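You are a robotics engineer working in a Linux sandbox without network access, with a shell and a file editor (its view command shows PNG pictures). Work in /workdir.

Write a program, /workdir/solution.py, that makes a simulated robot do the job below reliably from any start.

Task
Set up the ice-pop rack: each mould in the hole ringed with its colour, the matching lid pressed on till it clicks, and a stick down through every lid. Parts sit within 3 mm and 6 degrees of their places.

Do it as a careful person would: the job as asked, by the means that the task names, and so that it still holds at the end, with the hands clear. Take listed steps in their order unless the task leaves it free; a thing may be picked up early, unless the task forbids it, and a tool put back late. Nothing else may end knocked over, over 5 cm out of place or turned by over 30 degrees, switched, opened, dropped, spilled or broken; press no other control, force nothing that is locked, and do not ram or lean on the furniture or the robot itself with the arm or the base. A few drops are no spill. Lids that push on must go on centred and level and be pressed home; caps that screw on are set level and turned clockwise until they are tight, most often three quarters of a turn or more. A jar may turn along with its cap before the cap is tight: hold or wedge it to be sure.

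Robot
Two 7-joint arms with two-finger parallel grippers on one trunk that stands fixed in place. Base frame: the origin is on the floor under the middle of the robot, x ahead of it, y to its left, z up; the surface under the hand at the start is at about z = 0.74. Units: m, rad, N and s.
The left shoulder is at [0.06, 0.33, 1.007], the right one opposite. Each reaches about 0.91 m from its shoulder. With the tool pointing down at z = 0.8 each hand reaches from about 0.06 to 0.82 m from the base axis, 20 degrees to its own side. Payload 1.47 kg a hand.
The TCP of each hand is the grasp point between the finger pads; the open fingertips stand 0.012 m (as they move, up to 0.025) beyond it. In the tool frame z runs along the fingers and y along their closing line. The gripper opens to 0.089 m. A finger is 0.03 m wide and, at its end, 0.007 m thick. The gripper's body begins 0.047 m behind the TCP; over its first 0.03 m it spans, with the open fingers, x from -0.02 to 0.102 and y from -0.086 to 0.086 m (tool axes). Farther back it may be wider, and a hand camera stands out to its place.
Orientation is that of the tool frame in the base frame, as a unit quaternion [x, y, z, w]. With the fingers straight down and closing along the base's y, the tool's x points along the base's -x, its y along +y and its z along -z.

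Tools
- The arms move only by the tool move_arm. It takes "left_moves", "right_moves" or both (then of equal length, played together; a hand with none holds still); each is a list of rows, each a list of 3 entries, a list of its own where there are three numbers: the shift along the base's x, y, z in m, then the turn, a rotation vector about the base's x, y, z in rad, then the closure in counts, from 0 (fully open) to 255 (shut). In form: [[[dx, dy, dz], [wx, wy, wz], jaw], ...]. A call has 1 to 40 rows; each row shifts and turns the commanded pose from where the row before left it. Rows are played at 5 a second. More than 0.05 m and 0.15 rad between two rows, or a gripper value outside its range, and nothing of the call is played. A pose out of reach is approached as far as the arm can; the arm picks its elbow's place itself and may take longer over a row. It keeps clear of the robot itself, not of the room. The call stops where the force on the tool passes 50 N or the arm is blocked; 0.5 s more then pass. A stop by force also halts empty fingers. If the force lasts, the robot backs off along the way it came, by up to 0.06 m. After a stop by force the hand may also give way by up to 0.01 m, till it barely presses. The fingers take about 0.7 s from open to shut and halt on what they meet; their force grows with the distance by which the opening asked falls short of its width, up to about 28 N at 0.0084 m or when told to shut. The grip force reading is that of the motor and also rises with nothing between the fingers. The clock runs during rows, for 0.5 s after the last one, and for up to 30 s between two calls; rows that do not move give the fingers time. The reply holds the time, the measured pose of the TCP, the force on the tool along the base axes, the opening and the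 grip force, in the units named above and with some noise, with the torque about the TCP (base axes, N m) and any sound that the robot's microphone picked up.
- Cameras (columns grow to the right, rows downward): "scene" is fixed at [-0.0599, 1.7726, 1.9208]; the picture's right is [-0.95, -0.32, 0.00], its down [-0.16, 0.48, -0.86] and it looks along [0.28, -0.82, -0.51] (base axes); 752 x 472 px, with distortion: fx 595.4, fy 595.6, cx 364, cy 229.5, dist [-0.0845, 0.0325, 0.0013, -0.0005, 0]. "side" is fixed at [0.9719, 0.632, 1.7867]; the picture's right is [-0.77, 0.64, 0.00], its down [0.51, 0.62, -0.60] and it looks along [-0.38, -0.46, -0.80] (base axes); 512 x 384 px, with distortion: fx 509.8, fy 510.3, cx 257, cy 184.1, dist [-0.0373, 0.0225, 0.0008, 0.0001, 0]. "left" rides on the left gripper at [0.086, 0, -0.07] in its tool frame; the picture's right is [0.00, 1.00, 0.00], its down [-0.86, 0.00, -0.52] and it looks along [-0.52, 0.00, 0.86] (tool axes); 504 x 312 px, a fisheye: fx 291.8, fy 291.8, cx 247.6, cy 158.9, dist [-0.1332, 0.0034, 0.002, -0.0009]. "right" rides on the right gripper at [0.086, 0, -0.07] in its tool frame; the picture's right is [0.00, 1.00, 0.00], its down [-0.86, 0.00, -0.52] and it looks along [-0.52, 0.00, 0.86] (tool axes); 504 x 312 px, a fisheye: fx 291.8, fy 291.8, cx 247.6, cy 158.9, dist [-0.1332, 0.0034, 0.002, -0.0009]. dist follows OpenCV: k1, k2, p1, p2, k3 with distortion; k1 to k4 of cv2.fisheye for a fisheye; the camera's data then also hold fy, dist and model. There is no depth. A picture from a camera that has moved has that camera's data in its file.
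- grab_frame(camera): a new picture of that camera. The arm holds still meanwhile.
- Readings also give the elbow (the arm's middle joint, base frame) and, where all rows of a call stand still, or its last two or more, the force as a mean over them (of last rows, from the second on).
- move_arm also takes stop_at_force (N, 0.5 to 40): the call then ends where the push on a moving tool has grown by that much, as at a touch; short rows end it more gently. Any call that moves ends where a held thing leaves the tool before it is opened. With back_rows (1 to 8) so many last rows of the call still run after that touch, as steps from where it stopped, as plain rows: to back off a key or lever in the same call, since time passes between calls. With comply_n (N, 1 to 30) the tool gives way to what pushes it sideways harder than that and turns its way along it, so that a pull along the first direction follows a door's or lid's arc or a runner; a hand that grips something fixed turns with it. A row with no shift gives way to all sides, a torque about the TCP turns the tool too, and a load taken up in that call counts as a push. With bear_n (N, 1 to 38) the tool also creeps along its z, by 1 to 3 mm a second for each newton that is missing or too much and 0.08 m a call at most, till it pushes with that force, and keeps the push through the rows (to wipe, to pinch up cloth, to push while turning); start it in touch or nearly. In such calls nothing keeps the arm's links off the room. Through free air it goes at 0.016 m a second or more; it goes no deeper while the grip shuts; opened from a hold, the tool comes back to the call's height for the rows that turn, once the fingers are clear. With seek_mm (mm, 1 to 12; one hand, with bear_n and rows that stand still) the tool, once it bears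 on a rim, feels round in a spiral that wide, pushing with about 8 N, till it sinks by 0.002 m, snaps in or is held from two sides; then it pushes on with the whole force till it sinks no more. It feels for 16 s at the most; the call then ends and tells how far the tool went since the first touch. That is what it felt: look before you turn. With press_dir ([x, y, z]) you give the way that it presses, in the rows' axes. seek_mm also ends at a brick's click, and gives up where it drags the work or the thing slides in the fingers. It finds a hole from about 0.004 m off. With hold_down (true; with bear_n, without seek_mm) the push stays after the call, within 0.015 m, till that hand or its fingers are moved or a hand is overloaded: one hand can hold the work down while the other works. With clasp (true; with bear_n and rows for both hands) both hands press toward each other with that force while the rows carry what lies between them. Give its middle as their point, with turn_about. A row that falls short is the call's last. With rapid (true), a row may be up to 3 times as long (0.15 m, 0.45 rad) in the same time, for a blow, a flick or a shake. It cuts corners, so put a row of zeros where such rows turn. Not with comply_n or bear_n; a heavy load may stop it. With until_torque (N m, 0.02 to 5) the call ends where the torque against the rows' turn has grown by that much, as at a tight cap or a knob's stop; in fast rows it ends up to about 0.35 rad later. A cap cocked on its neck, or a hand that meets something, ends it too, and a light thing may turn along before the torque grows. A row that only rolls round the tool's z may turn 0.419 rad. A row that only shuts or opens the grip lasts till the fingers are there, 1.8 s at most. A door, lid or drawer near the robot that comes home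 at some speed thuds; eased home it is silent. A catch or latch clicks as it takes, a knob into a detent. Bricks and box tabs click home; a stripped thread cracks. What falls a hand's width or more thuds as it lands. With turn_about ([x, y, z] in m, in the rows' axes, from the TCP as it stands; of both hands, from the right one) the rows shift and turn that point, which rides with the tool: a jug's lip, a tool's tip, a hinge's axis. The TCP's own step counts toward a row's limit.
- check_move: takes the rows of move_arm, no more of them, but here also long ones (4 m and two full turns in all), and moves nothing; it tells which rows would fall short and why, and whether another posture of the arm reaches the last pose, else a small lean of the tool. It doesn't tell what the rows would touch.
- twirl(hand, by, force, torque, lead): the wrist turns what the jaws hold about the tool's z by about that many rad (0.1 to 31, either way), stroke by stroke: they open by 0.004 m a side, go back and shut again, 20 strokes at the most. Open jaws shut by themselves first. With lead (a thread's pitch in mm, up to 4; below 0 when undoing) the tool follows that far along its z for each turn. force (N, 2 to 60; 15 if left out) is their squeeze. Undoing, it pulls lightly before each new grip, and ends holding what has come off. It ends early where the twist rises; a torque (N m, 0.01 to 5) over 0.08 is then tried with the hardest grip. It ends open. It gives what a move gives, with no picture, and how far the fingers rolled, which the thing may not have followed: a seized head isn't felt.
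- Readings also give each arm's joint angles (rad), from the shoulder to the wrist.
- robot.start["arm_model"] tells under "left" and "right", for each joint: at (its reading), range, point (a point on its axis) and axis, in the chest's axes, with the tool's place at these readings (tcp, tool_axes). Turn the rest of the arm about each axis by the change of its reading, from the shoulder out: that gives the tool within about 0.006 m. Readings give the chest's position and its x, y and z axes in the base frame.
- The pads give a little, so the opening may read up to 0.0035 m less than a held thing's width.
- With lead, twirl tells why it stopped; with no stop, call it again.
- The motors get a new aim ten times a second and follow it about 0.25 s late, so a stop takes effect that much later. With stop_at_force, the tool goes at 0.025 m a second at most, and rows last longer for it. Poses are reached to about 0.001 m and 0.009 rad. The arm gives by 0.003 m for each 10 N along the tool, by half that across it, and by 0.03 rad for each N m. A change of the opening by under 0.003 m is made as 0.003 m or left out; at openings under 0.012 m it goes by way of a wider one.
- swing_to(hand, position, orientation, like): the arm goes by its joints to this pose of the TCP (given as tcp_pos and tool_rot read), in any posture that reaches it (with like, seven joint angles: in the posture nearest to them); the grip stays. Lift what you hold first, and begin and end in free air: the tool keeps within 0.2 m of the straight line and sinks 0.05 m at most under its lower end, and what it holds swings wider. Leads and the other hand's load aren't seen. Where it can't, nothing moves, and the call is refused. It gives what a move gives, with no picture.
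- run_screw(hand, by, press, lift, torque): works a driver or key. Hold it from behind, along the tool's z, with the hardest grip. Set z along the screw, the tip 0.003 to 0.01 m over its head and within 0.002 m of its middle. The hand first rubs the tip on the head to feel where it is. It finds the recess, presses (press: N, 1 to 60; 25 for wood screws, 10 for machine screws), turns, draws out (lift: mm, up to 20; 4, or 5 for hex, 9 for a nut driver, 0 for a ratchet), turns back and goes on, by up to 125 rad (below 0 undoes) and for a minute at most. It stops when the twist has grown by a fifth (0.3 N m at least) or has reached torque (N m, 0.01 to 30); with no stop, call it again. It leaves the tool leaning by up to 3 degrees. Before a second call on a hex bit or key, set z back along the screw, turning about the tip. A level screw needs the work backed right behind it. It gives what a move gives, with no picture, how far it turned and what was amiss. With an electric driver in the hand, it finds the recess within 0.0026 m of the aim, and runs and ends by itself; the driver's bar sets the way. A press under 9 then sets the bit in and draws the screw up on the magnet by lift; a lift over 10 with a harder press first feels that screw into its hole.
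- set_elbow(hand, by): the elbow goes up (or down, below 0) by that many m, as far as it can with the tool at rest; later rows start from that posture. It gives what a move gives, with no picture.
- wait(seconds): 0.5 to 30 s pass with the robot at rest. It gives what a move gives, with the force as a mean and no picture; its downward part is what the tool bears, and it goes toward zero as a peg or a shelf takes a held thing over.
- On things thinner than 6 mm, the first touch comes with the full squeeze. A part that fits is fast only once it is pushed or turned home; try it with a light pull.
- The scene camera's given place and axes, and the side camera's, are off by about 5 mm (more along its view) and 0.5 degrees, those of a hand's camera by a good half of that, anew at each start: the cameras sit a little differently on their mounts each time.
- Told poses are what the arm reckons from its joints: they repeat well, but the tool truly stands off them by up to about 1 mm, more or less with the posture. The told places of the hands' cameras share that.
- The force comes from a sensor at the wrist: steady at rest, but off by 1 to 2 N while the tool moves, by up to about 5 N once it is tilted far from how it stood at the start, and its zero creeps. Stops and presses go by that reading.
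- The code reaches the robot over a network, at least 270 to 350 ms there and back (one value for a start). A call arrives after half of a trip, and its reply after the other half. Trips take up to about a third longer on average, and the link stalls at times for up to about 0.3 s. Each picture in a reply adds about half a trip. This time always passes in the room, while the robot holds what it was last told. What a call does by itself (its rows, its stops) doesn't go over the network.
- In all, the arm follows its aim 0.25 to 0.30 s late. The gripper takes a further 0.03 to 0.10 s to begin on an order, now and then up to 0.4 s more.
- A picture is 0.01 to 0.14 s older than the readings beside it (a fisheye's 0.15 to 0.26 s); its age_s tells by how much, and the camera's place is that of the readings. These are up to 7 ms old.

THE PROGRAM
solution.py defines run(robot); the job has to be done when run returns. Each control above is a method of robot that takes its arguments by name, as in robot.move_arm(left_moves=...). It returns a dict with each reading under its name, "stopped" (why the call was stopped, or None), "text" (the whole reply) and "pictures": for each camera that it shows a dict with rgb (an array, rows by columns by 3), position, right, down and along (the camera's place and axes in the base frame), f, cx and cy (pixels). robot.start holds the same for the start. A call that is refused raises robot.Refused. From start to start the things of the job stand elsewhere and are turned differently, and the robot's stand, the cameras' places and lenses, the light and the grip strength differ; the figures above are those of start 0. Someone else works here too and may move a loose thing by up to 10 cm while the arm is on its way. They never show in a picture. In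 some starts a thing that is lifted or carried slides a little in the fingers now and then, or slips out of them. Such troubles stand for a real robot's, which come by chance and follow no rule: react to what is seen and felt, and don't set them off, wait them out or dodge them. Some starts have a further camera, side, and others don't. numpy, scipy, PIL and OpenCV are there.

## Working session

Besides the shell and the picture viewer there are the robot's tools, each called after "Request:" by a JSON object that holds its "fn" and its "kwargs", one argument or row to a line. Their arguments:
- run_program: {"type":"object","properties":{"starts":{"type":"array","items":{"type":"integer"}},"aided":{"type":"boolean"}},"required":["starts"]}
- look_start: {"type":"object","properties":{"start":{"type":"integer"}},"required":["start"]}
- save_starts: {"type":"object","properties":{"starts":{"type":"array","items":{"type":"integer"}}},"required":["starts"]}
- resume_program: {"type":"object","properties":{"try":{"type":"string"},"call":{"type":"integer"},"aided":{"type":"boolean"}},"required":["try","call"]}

Start 0 reads:
t: 0.0
left_tcp_pos: [0.4262, 0.18, 1.0137]
left_tool_rot: [0.0, 1.0, -0.001, 0.0]
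left_force: [0.0, 0.0, 0.0]
left_ft_torque: [0.0, 0.0, 0.0]
left_gripper_width: 0.0888
left_grip_force: 0.1
left_joint angles: [0.679, -0.284, -0.258, 2.19, -0.075, 1.229, -2.686]
left_elbow: [0.042, 0.3621, 1.3019]
right_tcp_pos: [0.4341, -0.1613, 1.0036]
right_tool_rot: [0.0, 1.0, 0.0, 0.0]
right_force: [0.0, 0.0, 0.0]
right_ft_torque: [0.0, 0.0, 0.0]
right_gripper_width: 0.0888
right_grip_force: 0.1
right_joint angles: [1.45, -0.377, -0.901, 2.157, -0.311, 1.241, -2.452]
right_elbow: [0.0909, -0.4118, 1.2911]
chest position: [-0.0001, 0.0, 1.007]
chest axes: [[1.0, -0.0002, 0.0], [0.0002, 1.0, 0.0], [0.0, 0.0, 1.0]]
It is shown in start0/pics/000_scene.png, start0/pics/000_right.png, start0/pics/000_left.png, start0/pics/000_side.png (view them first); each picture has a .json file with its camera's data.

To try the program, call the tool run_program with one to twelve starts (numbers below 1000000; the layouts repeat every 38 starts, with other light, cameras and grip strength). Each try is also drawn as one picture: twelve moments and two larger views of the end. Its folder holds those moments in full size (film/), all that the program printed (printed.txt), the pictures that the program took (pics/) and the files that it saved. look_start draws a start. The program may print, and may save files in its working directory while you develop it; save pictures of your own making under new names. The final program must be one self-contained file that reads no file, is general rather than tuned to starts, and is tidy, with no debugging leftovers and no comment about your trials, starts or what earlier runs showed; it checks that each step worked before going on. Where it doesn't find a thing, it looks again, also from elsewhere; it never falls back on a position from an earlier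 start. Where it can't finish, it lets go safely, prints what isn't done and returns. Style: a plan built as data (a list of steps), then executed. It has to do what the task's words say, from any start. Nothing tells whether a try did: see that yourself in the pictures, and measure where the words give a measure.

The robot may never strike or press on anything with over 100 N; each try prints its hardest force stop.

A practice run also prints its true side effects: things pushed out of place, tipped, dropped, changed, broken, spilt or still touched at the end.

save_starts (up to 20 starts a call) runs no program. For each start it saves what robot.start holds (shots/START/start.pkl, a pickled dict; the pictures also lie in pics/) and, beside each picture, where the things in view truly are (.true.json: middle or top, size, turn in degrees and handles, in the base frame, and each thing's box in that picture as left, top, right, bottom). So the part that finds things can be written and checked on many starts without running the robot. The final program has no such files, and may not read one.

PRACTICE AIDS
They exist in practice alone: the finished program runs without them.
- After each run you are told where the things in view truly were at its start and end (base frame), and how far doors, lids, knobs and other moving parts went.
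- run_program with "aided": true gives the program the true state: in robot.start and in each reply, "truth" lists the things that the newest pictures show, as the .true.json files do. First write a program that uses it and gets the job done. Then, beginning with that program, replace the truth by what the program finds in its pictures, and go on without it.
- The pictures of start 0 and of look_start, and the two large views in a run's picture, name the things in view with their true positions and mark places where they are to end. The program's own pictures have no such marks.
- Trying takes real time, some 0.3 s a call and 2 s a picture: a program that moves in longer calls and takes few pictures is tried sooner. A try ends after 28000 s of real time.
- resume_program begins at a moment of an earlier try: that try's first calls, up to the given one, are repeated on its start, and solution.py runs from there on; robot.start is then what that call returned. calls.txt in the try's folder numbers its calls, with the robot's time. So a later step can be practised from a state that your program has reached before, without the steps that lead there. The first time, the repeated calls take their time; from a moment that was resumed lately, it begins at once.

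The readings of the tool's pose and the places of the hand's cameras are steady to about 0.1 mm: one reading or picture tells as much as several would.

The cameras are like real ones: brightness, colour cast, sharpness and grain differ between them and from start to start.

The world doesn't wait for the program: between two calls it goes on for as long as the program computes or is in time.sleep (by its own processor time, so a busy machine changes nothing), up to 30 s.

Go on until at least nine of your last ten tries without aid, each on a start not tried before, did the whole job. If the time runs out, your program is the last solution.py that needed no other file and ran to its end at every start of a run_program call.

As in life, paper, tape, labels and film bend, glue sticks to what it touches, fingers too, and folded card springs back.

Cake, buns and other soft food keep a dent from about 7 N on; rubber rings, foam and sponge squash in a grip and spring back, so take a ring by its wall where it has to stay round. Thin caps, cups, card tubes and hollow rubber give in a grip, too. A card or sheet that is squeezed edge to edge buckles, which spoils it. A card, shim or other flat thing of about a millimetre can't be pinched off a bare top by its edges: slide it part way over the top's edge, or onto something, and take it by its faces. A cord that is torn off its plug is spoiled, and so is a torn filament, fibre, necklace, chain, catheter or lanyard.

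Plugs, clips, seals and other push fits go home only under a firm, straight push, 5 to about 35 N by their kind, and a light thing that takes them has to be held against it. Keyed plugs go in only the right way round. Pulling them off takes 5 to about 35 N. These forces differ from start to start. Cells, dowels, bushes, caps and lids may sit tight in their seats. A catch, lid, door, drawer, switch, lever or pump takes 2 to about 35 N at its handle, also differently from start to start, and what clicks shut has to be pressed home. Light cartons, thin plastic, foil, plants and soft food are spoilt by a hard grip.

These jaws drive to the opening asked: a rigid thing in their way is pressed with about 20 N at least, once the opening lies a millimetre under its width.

```bash
cd /workdir; ls -laR . | head -50; cat start0/pics/*.json; nproc; free -g; python3 -c "import cv2, scipy, numpy; print(cv2.__version__, scipy.__version__, numpy.__version__)"; python3 --version; pip list 2>/dev/null
```

```text
.:
total 16
drwxr-xr-x  4 agent agent 4096 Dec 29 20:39 .
drwxr-xr-x 22 root  root  4096 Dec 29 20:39 ..
drwxr-xr-x  2 agent agent 4096 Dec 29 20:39 pics
drwxr-xr-x  3 agent agent 4096 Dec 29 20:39 start0

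./pics:
total 8
drwxr-xr-x 2 agent agent 4096 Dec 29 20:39 .
drwxr-xr-x 4 agent agent 4096 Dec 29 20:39 ..

./start0:
total 12
drwxr-xr-x 3 agent agent 4096 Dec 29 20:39 .
drwxr-xr-x 4 agent agent 4096 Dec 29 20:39 ..
drwxr-xr-x 2 agent agent 4096 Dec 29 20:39 pics

./start0/pics:
total 1312
drwxr-xr-x 2 agent agent   4096 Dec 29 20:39 .
drwxr-xr-x 3 agent agent   4096 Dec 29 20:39 ..
-rw-r--r-- 1 agent agent    273 Jan  1  1970 000_left.json
-rw-r--r-- 1 agent agent 264453 Jan  1  1970 000_left.png
-rw-r--r-- 1 agent agent    274 Jan  1  1970 000_right.json
-rw-r--r-- 1 agent agent 242654 Jan  1  1970 000_right.png
-rw-r--r-- 1 agent agent    277 Jan  1  1970 000_scene.json
-rw-r--r-- 1 agent agent 487367 Jan  1  1970 000_scene.png
-rw-r--r-- 1 agent agent    275 Jan  1  1970 000_side.json
-rw-r--r-- 1 agent agent 316655 Jan  1  1970 000_side.png
{"position": [0.3391, 0.1807, 1.0822], "right": [-0.0008, 1.0, -0.0022], "down": [0.8555, 0.0018, 0.5179], "along": [0.5179, -0.0014, -0.8555], "f": 291.8, "cx": 247.6, "cy": 158.9, "fy": 291.8, "dist": [-0.1332, 0.0034, 0.002, -0.0009], "model": "fisheye", "age_s": 0.208}{"position": [0.3474, -0.1612, 1.0727], "right": [-0.0005, 1.0, -0.0015], "down": [0.8554, 0.0012, 0.5179], "along": [0.5179, -0.0011, -0.8554], "f": 291.8, "cx": 247.6, "cy": 158.9, "fy": 291.8, "dist": [-0.1332, 0.0034, 0.002, -0.0009], "model": "fisheye", "age_s": 0.199}{"position": [-0.0599, 1.7726, 1.9208], "right": [-0.9466, -0.3224, 0.0], "down": [-0.1634, 0.4798, -0.862], "along": [0.2779, -0.816, -0.5068], "f": 595.4, "cx": 364.0, "cy": 229.5, "fy": 595.6, "dist": [-0.0845, 0.0325, 0.0013, -0.0005, 0], "model": "radial", "age_s": 0.093}{"position": [0.9719, 0.632, 1.7867], "right": [-0.7712, 0.6366, 0.0], "down": [0.5111, 0.6192, -0.5961], "along": [-0.3795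, -0.4597, -0.8029], "f": 509.8, "cx": 257.0, "cy": 184.1, "fy": 510.3, "dist": [-0.0373, 0.0225, 0.0008, 0.0001, 0], "model": "radial", "age_s": 0.061}2
               total        used        free      shared  buff/cache   available
Mem:               3           0           3           0           0           3
Swap:              0           0           0
4.12.0 1.16.1 2.3.5
Python 3.13.15
```

View /workdir/start0/pics/000_scene.png

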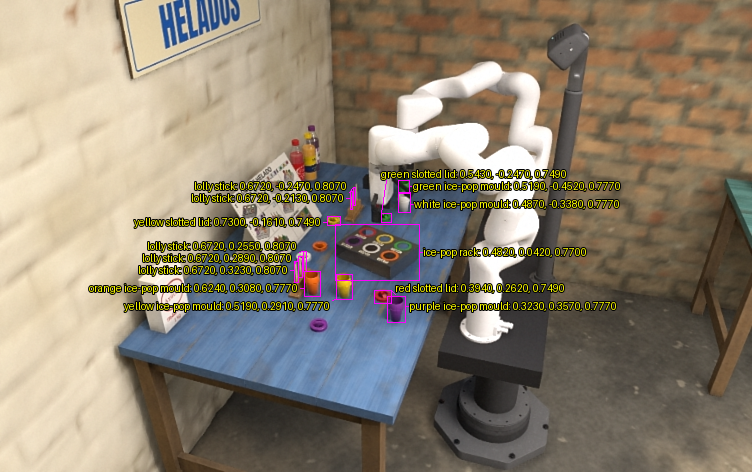

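View /workdir/start0/pics/000_right.png

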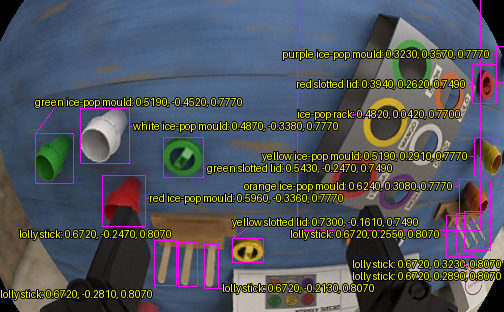

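View /workdir/start0/pics/000_left.png

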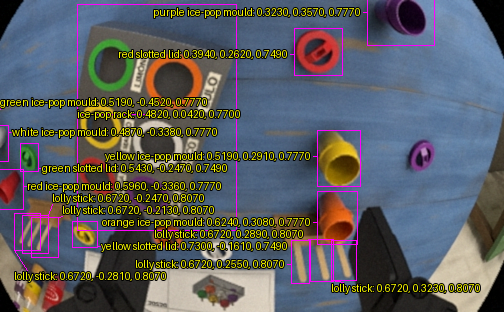

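View /workdir/start0/pics/000_side.png

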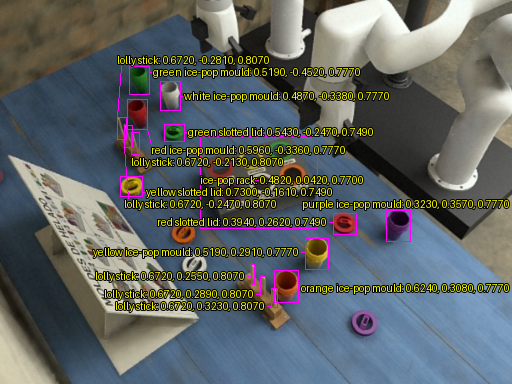

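Request:
{"fn": "save_starts", "kwargs": {
  "starts": [0,1,2,3,4,5,6,7,8,9,10,11,12,13,14,15,16,17,18,19]
}}

```text
shots/0: start.pkl, pics/000_scene.true.json, pics/000_right.true.json, pics/000_left.true.json, pics/000_side.true.json
shots/1: start.pkl, pics/000_scene.true.json, pics/000_right.true.json, pics/000_left.true.json, pics/000_side.true.json
shots/2: start.pkl, pics/000_scene.true.json, pics/000_right.true.json, pics/000_left.true.json, pics/000_side.true.json
shots/3: start.pkl, pics/000_scene.true.json, pics/000_right.true.json, pics/000_left.true.json
shots/4: start.pkl, pics/000_scene.true.json, pics/000_right.true.json, pics/000_left.true.json, pics/000_side.true.json
shots/5: start.pkl, pics/000_scene.true.json, pics/000_right.true.json, pics/000_left.true.json, pics/000_side.true.json
shots/6: start.pkl, pics/000_scene.true.json, pics/000_right.true.json, pics/000_left.true.json, pics/000_side.true.json
shots/7: start.pkl, pics/000_scene.true.json, pics/000_right.true.json, pics/000_left.true.json, pics/000_side.true.json
shots/8: start.pkl, pics/000_scene.true.json, pics/000_right.true.json, pics/000_left.true.json, pics/000_side.true.json
shots/9: start.pkl, pics/000_scene.true.json, pics/000_right.true.json, pics/000_left.true.json, pics/000_side.true.json
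shots/10: start.pkl, pics/000_scene.true.json, pics/000_right.true.json, pics/000_left.true.json, pics/000_side.true.json
shots/11: start.pkl, pics/000_scene.true.json, pics/000_right.true.json, pics/000_left.true.json, pics/000_side.true.json
shots/12: start.pkl, pics/000_scene.true.json, pics/000_right.true.json, pics/000_left.true.json, pics/000_side.true.json
shots/13: start.pkl, pics/000_scene.true.json, pics/000_right.true.json, pics/000_left.true.json, pics/000_side.true.json
shots/14: start.pkl, pics/000_scene.true.json, pics/000_right.true.json, pics/000_left.true.json, pics/000_side.true.json
shots/15: start.pkl, pics/000_scene.true.json, pics/000_right.true.json, pics/000_left.true.json, pics/000_side.true.json
shots/16: start.pkl, pics/000_scene.true.json, pics/000_right.true.json, pics/000_left.true.json, pics/000_side.true.json
shots/17: start.pkl, pics/000_scene.true.json, pics/000_right.true.json, pics/000_left.true.json, pics/000_side.true.json
shots/18: start.pkl, pics/000_scene.true.json, pics/000_right.true.json, pics/000_left.true.json, pics/000_side.true.json
shots/19: start.pkl, pics/000_scene.true.json, pics/000_right.true.json, pics/000_left.true.json, pics/000_side.true.json
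```

Request:
{"fn": "save_starts", "kwargs": {
  "starts": [20,21,22,23,24,25,26,27,28,29,30,31,32,33,34,35,36,37]
}}

```text
shots/20: start.pkl, pics/000_scene.true.json, pics/000_right.true.json, pics/000_left.true.json, pics/000_side.true.json
shots/21: start.pkl, pics/000_scene.true.json, pics/000_right.true.json, pics/000_left.true.json, pics/000_side.true.json
shots/22: start.pkl, pics/000_scene.true.json, pics/000_right.true.json, pics/000_left.true.json, pics/000_side.true.json
shots/23: start.pkl, pics/000_scene.true.json, pics/000_right.true.json, pics/000_left.true.json, pics/000_side.true.json
shots/24: start.pkl, pics/000_scene.true.json, pics/000_right.true.json, pics/000_left.true.json, pics/000_side.true.json
shots/25: start.pkl, pics/000_scene.true.json, pics/000_right.true.json, pics/000_left.true.json, pics/000_side.true.json
shots/26: start.pkl, pics/000_scene.true.json, pics/000_right.true.json, pics/000_left.true.json, pics/000_side.true.json
shots/27: start.pkl, pics/000_scene.true.json, pics/000_right.true.json, pics/000_left.true.json, pics/000_side.true.json
shots/28: start.pkl, pics/000_scene.true.json, pics/000_right.true.json, pics/000_left.true.json, pics/000_side.true.json
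shots/29: start.pkl, pics/000_scene.true.json, pics/000_right.true.json, pics/000_left.true.json, pics/000_side.true.json
shots/30: start.pkl, pics/000_scene.true.json, pics/000_right.true.json, pics/000_left.true.json, pics/000_side.true.json
shots/31: start.pkl, pics/000_scene.true.json, pics/000_right.true.json, pics/000_left.true.json, pics/000_side.true.json
shots/32: start.pkl, pics/000_scene.true.json, pics/000_right.true.json, pics/000_left.true.json
shots/33: start.pkl, pics/000_scene.true.json, pics/000_right.true.json, pics/000_left.true.json, pics/000_side.true.json
shots/34: start.pkl, pics/000_scene.true.json, pics/000_right.true.json, pics/000_left.true.json, pics/000_side.true.json
shots/35: start.pkl, pics/000_scene.true.json, pics/000_right.true.json, pics/000_left.true.json, pics/000_side.true.json
shots/36: start.pkl, pics/000_scene.true.json, pics/000_right.true.json, pics/000_left.true.json, pics/000_side.true.json
shots/37: start.pkl, pics/000_scene.true.json, pics/000_right.true.json, pics/000_left.true.json, pics/000_side.true.json
```

```bash
cd /workdir; ls -R shots/0; for f in shots/0/pics/*.true.json; do echo $f; cat $f; echo; done; python3 -c "
import pickle
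d=pickle.load(open('shots/0/start.pkl','rb'))
for k,v in d.items():
    if k=='pictures':
        for c,p in v.items(): print(c,{a:(b if a!='rgb' else b.shape) for a,b in p.items()})
    else: print(k,v)
"
```

```text
shots/0:
pics
start.pkl

shots/0/pics:
000_left.json
000_left.png
000_left.true.json
000_right.json
000_right.png
000_right.true.json
000_scene.json
000_scene.png
000_scene.true.json
000_side.json
000_side.png
000_side.true.json
shots/0/pics/000_left.true.json
{"time_s": 0.0, "things": [{"name": "ice-pop rack", "centre": [0.482, 0.042, 0.77], "size": [0.246, 0.172, 0.06], "yaw": 160.0, "tilt": 0, "foot_top_z": [0.74, 0.8], "box": [77, 4, 236, 230]}, {"name": "red ice-pop mould", "centre": [0.596, -0.336, 0.777], "size": [0.05, 0.05, 0.074], "yaw": 46.0, "tilt": 0, "foot_top_z": [0.74, 0.814], "box": [-3, 169, 23, 209]}, {"name": "lolly stick", "centre": [0.672, 0.323, 0.807], "size": [0.01, 0.002, 0.114], "yaw": -90.0, "tilt": 1, "foot_top_z": [0.75, 0.864], "box": [331, 240, 356, 280]}, {"name": "yellow ice-pop mould", "centre": [0.519, 0.291, 0.777], "size": [0.05, 0.05, 0.074], "yaw": -105.0, "tilt": 0, "foot_top_z": [0.74, 0.814], "box": [317, 130, 360, 186]}, {"name": "lolly stick", "centre": [0.672, 0.289, 0.807], "size": [0.01, 0.002, 0.114], "yaw": -90.0, "tilt": 1, "foot_top_z": [0.75, 0.864], "box": [310, 239, 333, 281]}, {"name": "green ice-pop mould", "centre": [0.519, -0.452, 0.777], "size": [0.05, 0.05, 0.074], "yaw": 150.0, "tilt": 0, "foot_top_z": [0.74, 0.814], "box": [-27, 146, -12, 174]}, {"name": "lolly stick", "centre": [0.672, 0.255, 0.807], "size": [0.01, 0.002, 0.114], "yaw": -90.0, "tilt": 1, "foot_top_z": [0.75, 0.864], "box": [291, 240, 309, 283]}, {"name": "purple ice-pop mould", "centre": [0.323, 0.357, 0.777], "size": [0.05, 0.05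, 0.074], "yaw": -95.0, "tilt": 0, "foot_top_z": [0.74, 0.814], "box": [367, -15, 434, 45]}, {"name": "lolly stick", "centre": [0.672, -0.213, 0.807], "size": [0.01, 0.002, 0.114], "yaw": -90.0, "tilt": 1, "foot_top_z": [0.75, 0.864], "box": [31, 217, 58, 257]}, {"name": "white ice-pop mould", "centre": [0.487, -0.338, 0.777], "size": [0.05, 0.05, 0.074], "yaw": -109.0, "tilt": 0, "foot_top_z": [0.74, 0.814], "box": [-18, 125, 8, 161]}, {"name": "lolly stick", "centre": [0.672, -0.247, 0.807], "size": [0.01, 0.002, 0.114], "yaw": -90.0, "tilt": 1, "foot_top_z": [0.75, 0.864], "box": [22, 215, 48, 253]}, {"name": "orange ice-pop mould", "centre": [0.624, 0.308, 0.777], "size": [0.05, 0.05, 0.074], "yaw": 175.0, "tilt": 0, "foot_top_z": [0.74, 0.814], "box": [317, 191, 357, 244]}, {"name": "lolly stick", "centre": [0.672, -0.281, 0.807], "size": [0.01, 0.002, 0.114], "yaw": -90.0, "tilt": 1, "foot_top_z": [0.75, 0.864], "box": [14, 213, 40, 250]}, {"name": "red slotted lid", "centre": [0.394, 0.262, 0.749], "size": [0.053, 0.053, 0.019], "yaw": -50.0, "tilt": 0, "foot_top_z": [0.74, 0.759], "box": [294, 28, 342, 75]}, {"name": "yellow slotted lid", "centre": [0.73, -0.161, 0.749], "size": [0.053, 0.053, 0.019], "yaw": 167.0, "tilt": 0, "foot_top_z": [0.74, 0.759], "box": [72, 221, 97, 247]}, {"name": "green slotted lid", "centre": [0.543, -0.247, 0.749], "size": [0.053, 0.053, 0.019], "yaw": 139.0, "tilt": 0, "foot_top_z": [0.74, 0.759], "box": [20, 143, 38, 171]}]}
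shots/0/pics/000_right.true.json
{"time_s": 0.0, "things": [{"name": "ice-pop rack", "centre": [0.482, 0.042, 0.77], "size": [0.246, 0.172, 0.06], "yaw": 160.0, "tilt": 0, "foot_top_z": [0.74, 0.8], "box": [297, -2, 480, 230]}, {"name": "red ice-pop mould", "centre": [0.596, -0.336, 0.777], "size": [0.05, 0.05, 0.074], "yaw": 46.0, "tilt": 0, "foot_top_z": [0.74, 0.814], "box": [102, 175, 145, 226]}, {"name": "lolly stick", "centre": [0.672, 0.323, 0.807], "size": [0.01, 0.002, 0.114], "yaw": -90.0, "tilt": 1, "foot_top_z": [0.75, 0.864], "box": [464, 211, 490, 250]}, {"name": "yellow ice-pop mould", "centre": [0.519, 0.291, 0.777], "size": [0.05, 0.05, 0.074], "yaw": -105.0, "tilt": 0, "foot_top_z": [0.74, 0.814], "box": [474, 137, 501, 177]}, {"name": "lolly stick", "centre": [0.672, 0.289, 0.807], "size": [0.01, 0.002, 0.114], "yaw": -90.0, "tilt": 1, "foot_top_z": [0.75, 0.864], "box": [456, 213, 483, 253]}, {"name": "green ice-pop mould", "centre": [0.519, -0.452, 0.777], "size": [0.05, 0.05, 0.074], "yaw": 150.0, "tilt": 0, "foot_top_z": [0.74, 0.814], "box": [35, 133, 73, 183]}, {"name": "lolly stick", "centre": [0.672, 0.255, 0.807], "size": [0.01, 0.002, 0.114], "yaw": -90.0, "tilt": 1, "foot_top_z": [0.75, 0.864], "box": [446, 215, 475, 256]}, {"name": "purple ice-pop mould", "centre": [0.323, 0.357, 0.777], "size": [0.05, 0.05, 0.074], "yaw": -95.0, "tilt": 0, "foot_top_z": [0.74, 0.814], "box": [496, 46, 516, 82]}, {"name": "lolly stick", "centre": [0.672, -0.213, 0.807], "size": [0.01, 0.002, 0.114], "yaw": -90.0, "tilt": 1, "foot_top_z": [0.75, 0.864], "box": [204, 244, 218, 288]}, {"name": "white ice-pop mould", "centre": [0.487, -0.338, 0.777], "size": [0.05, 0.05, 0.074], "yaw": -109.0, "tilt": 0, "foot_top_z": [0.74, 0.814], "box": [80, 108, 129, 163]},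 {"name": "lolly stick", "centre": [0.672, -0.247, 0.807], "size": [0.01, 0.002, 0.114], "yaw": -90.0, "tilt": 1, "foot_top_z": [0.75, 0.864], "box": [178, 242, 197, 286]}, {"name": "orange ice-pop mould", "centre": [0.624, 0.308, 0.777], "size": [0.05, 0.05, 0.074], "yaw": 175.0, "tilt": 0, "foot_top_z": [0.74, 0.814], "box": [459, 179, 490, 223]}, {"name": "lolly stick", "centre": [0.672, -0.281, 0.807], "size": [0.01, 0.002, 0.114], "yaw": -90.0, "tilt": 1, "foot_top_z": [0.75, 0.864], "box": [154, 240, 176, 285]}, {"name": "red slotted lid", "centre": [0.394, 0.262, 0.749], "size": [0.053, 0.053, 0.019], "yaw": -50.0, "tilt": 0, "foot_top_z": [0.74, 0.759], "box": [472, 64, 496, 103]}, {"name": "yellow slotted lid", "centre": [0.73, -0.161, 0.749], "size": [0.053, 0.053, 0.019], "yaw": 167.0, "tilt": 0, "foot_top_z": [0.74, 0.759], "box": [232, 238, 263, 262]}, {"name": "green slotted lid", "centre": [0.543, -0.247, 0.749], "size": [0.053, 0.053, 0.019], "yaw": 139.0, "tilt": 0, "foot_top_z": [0.74, 0.759], "box": [163, 137, 203, 177]}]}
shots/0/pics/000_scene.true.json
{"time_s": 0.0, "things": [{"name": "ice-pop rack", "centre": [0.482, 0.042, 0.77], "size": [0.246, 0.172, 0.06], "yaw": 160.0, "tilt": 0, "foot_top_z": [0.74, 0.8], "box": [335, 224, 419, 280]}, {"name": "red ice-pop mould", "centre": [0.596, -0.336, 0.777], "size": [0.05, 0.05, 0.074], "yaw": 46.0, "tilt": 0, "foot_top_z": [0.74, 0.814]}, {"name": "lolly stick", "centre": [0.672, 0.323, 0.807], "size": [0.01, 0.002, 0.114], "yaw": -90.0, "tilt": 1, "foot_top_z": [0.75, 0.864], "box": [294, 261, 298, 282]}, {"name": "yellow ice-pop mould", "centre": [0.519, 0.291, 0.777], "size": [0.05, 0.05, 0.074], "yaw": -105.0, "tilt": 0, "foot_top_z": [0.74, 0.814], "box": [336, 274, 352, 299]}, {"name": "lolly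 stick", "centre": [0.672, 0.289, 0.807], "size": [0.01, 0.002, 0.114], "yaw": -90.0, "tilt": 1, "foot_top_z": [0.75, 0.864], "box": [298, 256, 302, 277]}, {"name": "green ice-pop mould", "centre": [0.519, -0.452, 0.777], "size": [0.05, 0.05, 0.074], "yaw": 150.0, "tilt": 0, "foot_top_z": [0.74, 0.814], "box": [398, 180, 409, 193]}, {"name": "lolly stick", "centre": [0.672, 0.255, 0.807], "size": [0.01, 0.002, 0.114], "yaw": -90.0, "tilt": 1, "foot_top_z": [0.75, 0.864], "box": [303, 251, 306, 271]}, {"name": "purple ice-pop mould", "centre": [0.323, 0.357, 0.777], "size": [0.05, 0.05, 0.074], "yaw": -95.0, "tilt": 0, "foot_top_z": [0.74, 0.814], "box": [387, 296, 405, 322]}, {"name": "lolly stick", "centre": [0.672, -0.213, 0.807], "size": [0.01, 0.002, 0.114], "yaw": -90.0, "tilt": 1, "foot_top_z": [0.75, 0.864], "box": [350, 191, 352, 209]}, {"name": "white ice-pop mould", "centre": [0.487, -0.338, 0.777], "size": [0.05, 0.05, 0.074], "yaw": -109.0, "tilt": 0, "foot_top_z": [0.74, 0.814], "box": [398, 192, 410, 212]}, {"name": "lolly stick", "centre": [0.672, -0.247, 0.807], "size": [0.01, 0.002, 0.114], "yaw": -90.0, "tilt": 1, "foot_top_z": [0.75, 0.864], "box": [353, 187, 355, 205]}, {"name": "orange ice-pop mould", "centre": [0.624, 0.308, 0.777], "size": [0.05, 0.05, 0.074], "yaw": 175.0, "tilt": 0, "foot_top_z": [0.74, 0.814], "box": [304, 271, 320, 296]}, {"name": "lolly stick", "centre": [0.672, -0.281, 0.807], "size": [0.01, 0.002, 0.114], "yaw": -90.0, "tilt": 1, "foot_top_z": [0.75, 0.864]}, {"name": "red slotted lid", "centre": [0.394, 0.262, 0.749], "size": [0.053, 0.053, 0.019], "yaw": -50.0, "tilt": 0, "foot_top_z": [0.74, 0.759], "box": [374, 290, 391, 303]}, {"name": "yellow slotted lid", "centre": [0.73, -0.161, 0.749], "size": [0.053, 0.053, 0.019],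 "yaw": 167.0, "tilt": 0, "foot_top_z": [0.74, 0.759], "box": [327, 216, 340, 225]}, {"name": "green slotted lid", "centre": [0.543, -0.247, 0.749], "size": [0.053, 0.053, 0.019], "yaw": 139.0, "tilt": 0, "foot_top_z": [0.74, 0.759], "box": [381, 213, 391, 222]}]}
shots/0/pics/000_side.true.json
{"time_s": 0.0, "things": [{"name": "ice-pop rack", "centre": [0.482, 0.042, 0.77], "size": [0.246, 0.172, 0.06], "yaw": 160.0, "tilt": 0, "foot_top_z": [0.74, 0.8], "box": [200, 136, 317, 228]}, {"name": "red ice-pop mould", "centre": [0.596, -0.336, 0.777], "size": [0.05, 0.05, 0.074], "yaw": 46.0, "tilt": 0, "foot_top_z": [0.74, 0.814], "box": [127, 99, 147, 129]}, {"name": "lolly stick", "centre": [0.672, 0.323, 0.807], "size": [0.01, 0.002, 0.114], "yaw": -90.0, "tilt": 1, "foot_top_z": [0.75, 0.864], "box": [271, 288, 277, 307]}, {"name": "yellow ice-pop mould", "centre": [0.519, 0.291, 0.777], "size": [0.05, 0.05, 0.074], "yaw": -105.0, "tilt": 0, "foot_top_z": [0.74, 0.814], "box": [305, 238, 328, 269]}, {"name": "lolly stick", "centre": [0.672, 0.289, 0.807], "size": [0.01, 0.002, 0.114], "yaw": -90.0, "tilt": 1, "foot_top_z": [0.75, 0.864], "box": [260, 276, 265, 295]}, {"name": "green ice-pop mould", "centre": [0.519, -0.452, 0.777], "size": [0.05, 0.05, 0.074], "yaw": 150.0, "tilt": 0, "foot_top_z": [0.74, 0.814], "box": [129, 66, 149, 94]}, {"name": "lolly stick", "centre": [0.672, 0.255, 0.807], "size": [0.01, 0.002, 0.114], "yaw": -90.0, "tilt": 1, "foot_top_z": [0.75, 0.864], "box": [251, 264, 254, 284]}, {"name": "purple ice-pop mould", "centre": [0.323, 0.357, 0.777], "size": [0.05, 0.05, 0.074], "yaw": -95.0, "tilt": 0, "foot_top_z": [0.74, 0.814], "box": [386, 210, 410, 241]}, {"name": "lolly stick", "centre": [0.672, -0.213, 0.807], "size": [0.01, 0.002, 0.114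], "yaw": -90.0, "tilt": 1, "foot_top_z": [0.75, 0.864], "box": [131, 132, 139, 154]}, {"name": "white ice-pop mould", "centre": [0.487, -0.338, 0.777], "size": [0.05, 0.05, 0.074], "yaw": -109.0, "tilt": 0, "foot_top_z": [0.74, 0.814], "box": [160, 81, 180, 110]}, {"name": "lolly stick", "centre": [0.672, -0.247, 0.807], "size": [0.01, 0.002, 0.114], "yaw": -90.0, "tilt": 1, "foot_top_z": [0.75, 0.864], "box": [124, 125, 132, 147]}, {"name": "orange ice-pop mould", "centre": [0.624, 0.308, 0.777], "size": [0.05, 0.05, 0.074], "yaw": 175.0, "tilt": 0, "foot_top_z": [0.74, 0.814], "box": [274, 270, 298, 302]}, {"name": "lolly stick", "centre": [0.672, -0.281, 0.807], "size": [0.01, 0.002, 0.114], "yaw": -90.0, "tilt": 1, "foot_top_z": [0.75, 0.864], "box": [117, 117, 126, 139]}, {"name": "red slotted lid", "centre": [0.394, 0.262, 0.749], "size": [0.053, 0.053, 0.019], "yaw": -50.0, "tilt": 0, "foot_top_z": [0.74, 0.759], "box": [333, 213, 356, 234]}, {"name": "yellow slotted lid", "centre": [0.73, -0.161, 0.749], "size": [0.053, 0.053, 0.019], "yaw": 167.0, "tilt": 0, "foot_top_z": [0.74, 0.759], "box": [120, 176, 142, 196]}, {"name": "green slotted lid", "centre": [0.543, -0.247, 0.749], "size": [0.053, 0.053, 0.019], "yaw": 139.0, "tilt": 0, "foot_top_z": [0.74, 0.759], "box": [164, 124, 184, 141]}]}
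stopped None
text t: 0.0
left_tcp_pos: [0.4262, 0.18, 1.0137]
left_tool_rot: [0.0, 1.0, -0.001, 0.0]
left_force: [0.0, 0.0, 0.0]
left_ft_torque: [0.0, 0.0, 0.0]
left_gripper_width: 0.0888
left_grip_force: 0.1
left_joint angles: [0.679, -0.284, -0.258, 2.19, -0.075, 1.229, -2.686]
left_elbow: [0.042, 0.3621, 1.3019]
right_tcp_pos: [0.4341, -0.1613, 1.0036]
right_tool_rot: [0.0, 1.0, 0.0, 0.0]
right_force: [0.0, 0.0, 0.0]
right_ft_torque: [0.0, 0.0, 0.0]
right_gripper_width: 0.0888
right_grip_force: 0.1
right_joint angles: [1.45, -0.377, -0.901, 2.157, -0.311, 1.241, -2.452]
right_elbow: [0.0909, -0.4118, 1.2911]
chest position: [-0.0001, 0.0, 1.007]
chest axes: [[1.0, -0.0002, 0.0], [0.0002, 1.0, 0.0], [0.0, 0.0, 1.0]]
t 0.0
left_tcp_pos [0.4262, 0.18, 1.0137]
left_tool_rot [0.0, 1.0, -0.001, 0.0]
left_force [0.0, 0.0, 0.0]
left_ft_torque [0.0, 0.0, 0.0]
left_gripper_width 0.0888
left_grip_force 0.1
left_joint angles [0.679, -0.284, -0.258, 2.19, -0.075, 1.229, -2.686]
left_elbow [0.042, 0.3621, 1.3019]
right_tcp_pos [0.4341, -0.1613, 1.0036]
right_tool_rot [0.0, 1.0, 0.0, 0.0]
right_force [0.0, 0.0, 0.0]
right_ft_torque [0.0, 0.0, 0.0]
right_gripper_width 0.0888
right_grip_force 0.1
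right_joint angles [1.45, -0.377, -0.901, 2.157, -0.311, 1.241, -2.452]
right_elbow [0.0909, -0.4118, 1.2911]
chest position [-0.0001, 0.0, 1.007]
chest axes [[1.0, -0.0002, 0.0], [0.0002, 1.0, 0.0], [0.0, 0.0, 1.0]]
scene {'position': array([-0.0599,  1.7726,  1.9208]), 'right': array([-0.9466, -0.3224,  0.    ]), 'down': array([-0.1634,  0.4798, -0.862 ]), 'along': array([ 0.2779, -0.816 , -0.5068]), 'f': 595.4, 'cx': 364.0, 'cy': 229.5, 'fy': 595.6, 'dist': array([-0.0845,  0.0325,  0.0013, -0.0005,  0.    ]), 'model': 'radial', 'age_s': 0.093, 'rgb': (472, 752, 3)}
right {'position': array([ 0.3474, -0.1612,  1.0727]), 'right': array([-5.0e-04,  1.0e+00, -1.5e-03]), 'down': array([0.8554, 0.0012, 0.5179]), 'along': array([ 0.5179, -0.0011, -0.8554]), 'f': 291.8, 'cx': 247.6, 'cy': 158.9, 'fy': 291.8, 'dist': array([-0.1332,  0.0034,  0.002 , -0.0009]), 'model': 'fisheye', 'age_s': 0.199, 'rgb': (312, 504, 3)}
left {'position': array([0.3391, 0.1807, 1.0822]), 'right': array([-8.0e-04,  1.0e+00, -2.2e-03]), 'down': array([0.8555, 0.0018, 0.5179]), 'along': array([ 0.5179, -0.0014, -0.8555]), 'f': 291.8, 'cx': 247.6, 'cy': 158.9, 'fy': 291.8, 'dist': array([-0.1332,  0.0034,  0.002 , -0.0009]), 'model': 'fisheye', 'age_s': 0.208, 'rgb': (312, 504, 3)}
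side {'position': array([0.9719, 0.632 , 1.7867]), 'right': array([-0.7712,  0.6366,  0.    ]), 'down': array([ 0.5111,  0.6192, -0.5961]), 'along': array([-0.3795, -0.4597, -0.8029]), 'f': 509.8, 'cx': 257.0, 'cy': 184.1, 'fy': 510.3, 'dist': array([-0.0373,  0.0225,  0.0008,  0.0001,  0.    ]), 'model': 'radial', 'age_s': 0.061, 'rgb': (384, 512, 3)}
arm_model {'left': {'at': [0.67841, -0.28484, -0.25883, 2.18969, -0.0754, 1.22819, -2.68641], 'range': [[-3.05433, 3.05433], [-2.02458, 2.05949], [-3.05433, 3.05433], [-0.05236, 3.15905], [-3.05433, 3.05433], [-1.65806, 3.10669], [-3.05433, 3.05433]], 'point': [[0.06, 0.33, 0.0], [0.06, 0.33, 0.0], [-0.0041, 0.3817, 0.2812], [0.0422, 0.3616, 0.2955], [0.3579, 0.2136, 0.2533], [0.3579, 0.2136, 0.2533], [0.4262, 0.1801, 0.1564]], 'axis': [[0.0, 0.0, -1.0], [0.6275, 0.7786, 0.0], [0.2188, -0.1764, -0.9597], [0.4155, 0.9068, -0.0719], [-0.8461, 0.4143, 0.3355], [0.4394, 0.8983, -0.001], [0.0001, 0.0011, 1.0]], 'slides': [False, False, False, False, False, False, False], 'tcp': [0.4262, 0.1799, 0.0066], 'tool_axes': [[-1.0, -0.0001, 0.0001], [-0.0001, 1.0, -0.0011], [-0.0001, -0.0011, -1.0]]}, 'right': {'at': [1.45037, -0.37734, -0.90129, 2.15705, -0.31102, 1.24145, -2.45289], 'range': [[-3.05433, 3.05433], [-2.02458, 2.05949], [-3.05433, 3.05433], [-0.05236, 3.15905], [-3.05433, 3.05433], [-1.65806, 3.10669], [-3.05433, 3.05433]], 'point': [[0.06, -0.33, 0.0], [0.06, -0.33, 0.0], [0.047, -0.4372, 0.2724], [0.0915, -0.412, 0.2844], [0.3753, -0.2093, 0.2433], [0.3753, -0.2093, 0.2433], [0.434, -0.1611, 0.1463]], 'axis': [[0.0, 0.0, 1.0], [-0.9928, 0.1202, 0.0], [-0.0443, -0.3657, 0.9297], [-0.5285, 0.7983, 0.2888], [0.7307, 0.601, -0.3238], [-0.6354, 0.7722, -0.0007], [0.0001, -0.0008, -1.0]], 'slides': [False, False, False, False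, False, False, False], 'tcp': [0.434, -0.1612, -0.0035], 'tool_axes': [[-1.0, 0.0002, -0.0001], [0.0002, 1.0, -0.0008], [0.0001, -0.0008, -1.0]]}}
```

```bash
cd /workdir; mkdir -p v; cat > up.py <<'E'
import sys,cv2,numpy as np
# usage: up.py out scale file[:x0,y0,x1,y1] ... 
out=sys.argv[1]; s=float(sys.argv[2]); cols=int(sys.argv[3]); ims=[]
for a in sys.argv[4:]:
    f,*r=a.split(':'); im=cv2.imread(f)
    if r:
        x0,y0,x1,y1=map(int,r[0].split(',')); im=im[y0:y1,x0:x1]
    ims.append(cv2.resize(im,None,fx=s,fy=s,interpolation=cv2.INTER_CUBIC))
H=max(i.shape[0] for i in ims); W=max(i.shape[1] for i in ims)
rows=(len(ims)+cols-1)//cols
M=np.zeros((rows*H,cols*W,3),np.uint8)
for k,i in enumerate(ims):
    M[k//cols*H:k//cols*H+i.shape[0],k%cols*W:k%cols*W+i.shape[1]]=i
cv2.imwrite(out,M)
E
python3 up.py v/a.png 3 1 shots/0/pics/000_left.png; python3 up.py v/b.png 3 1 shots/0/pics/000_right.png;python3 up.py v/c.png 3 1 shots/0/pics/000_side.png
```

```text
(no output)
```

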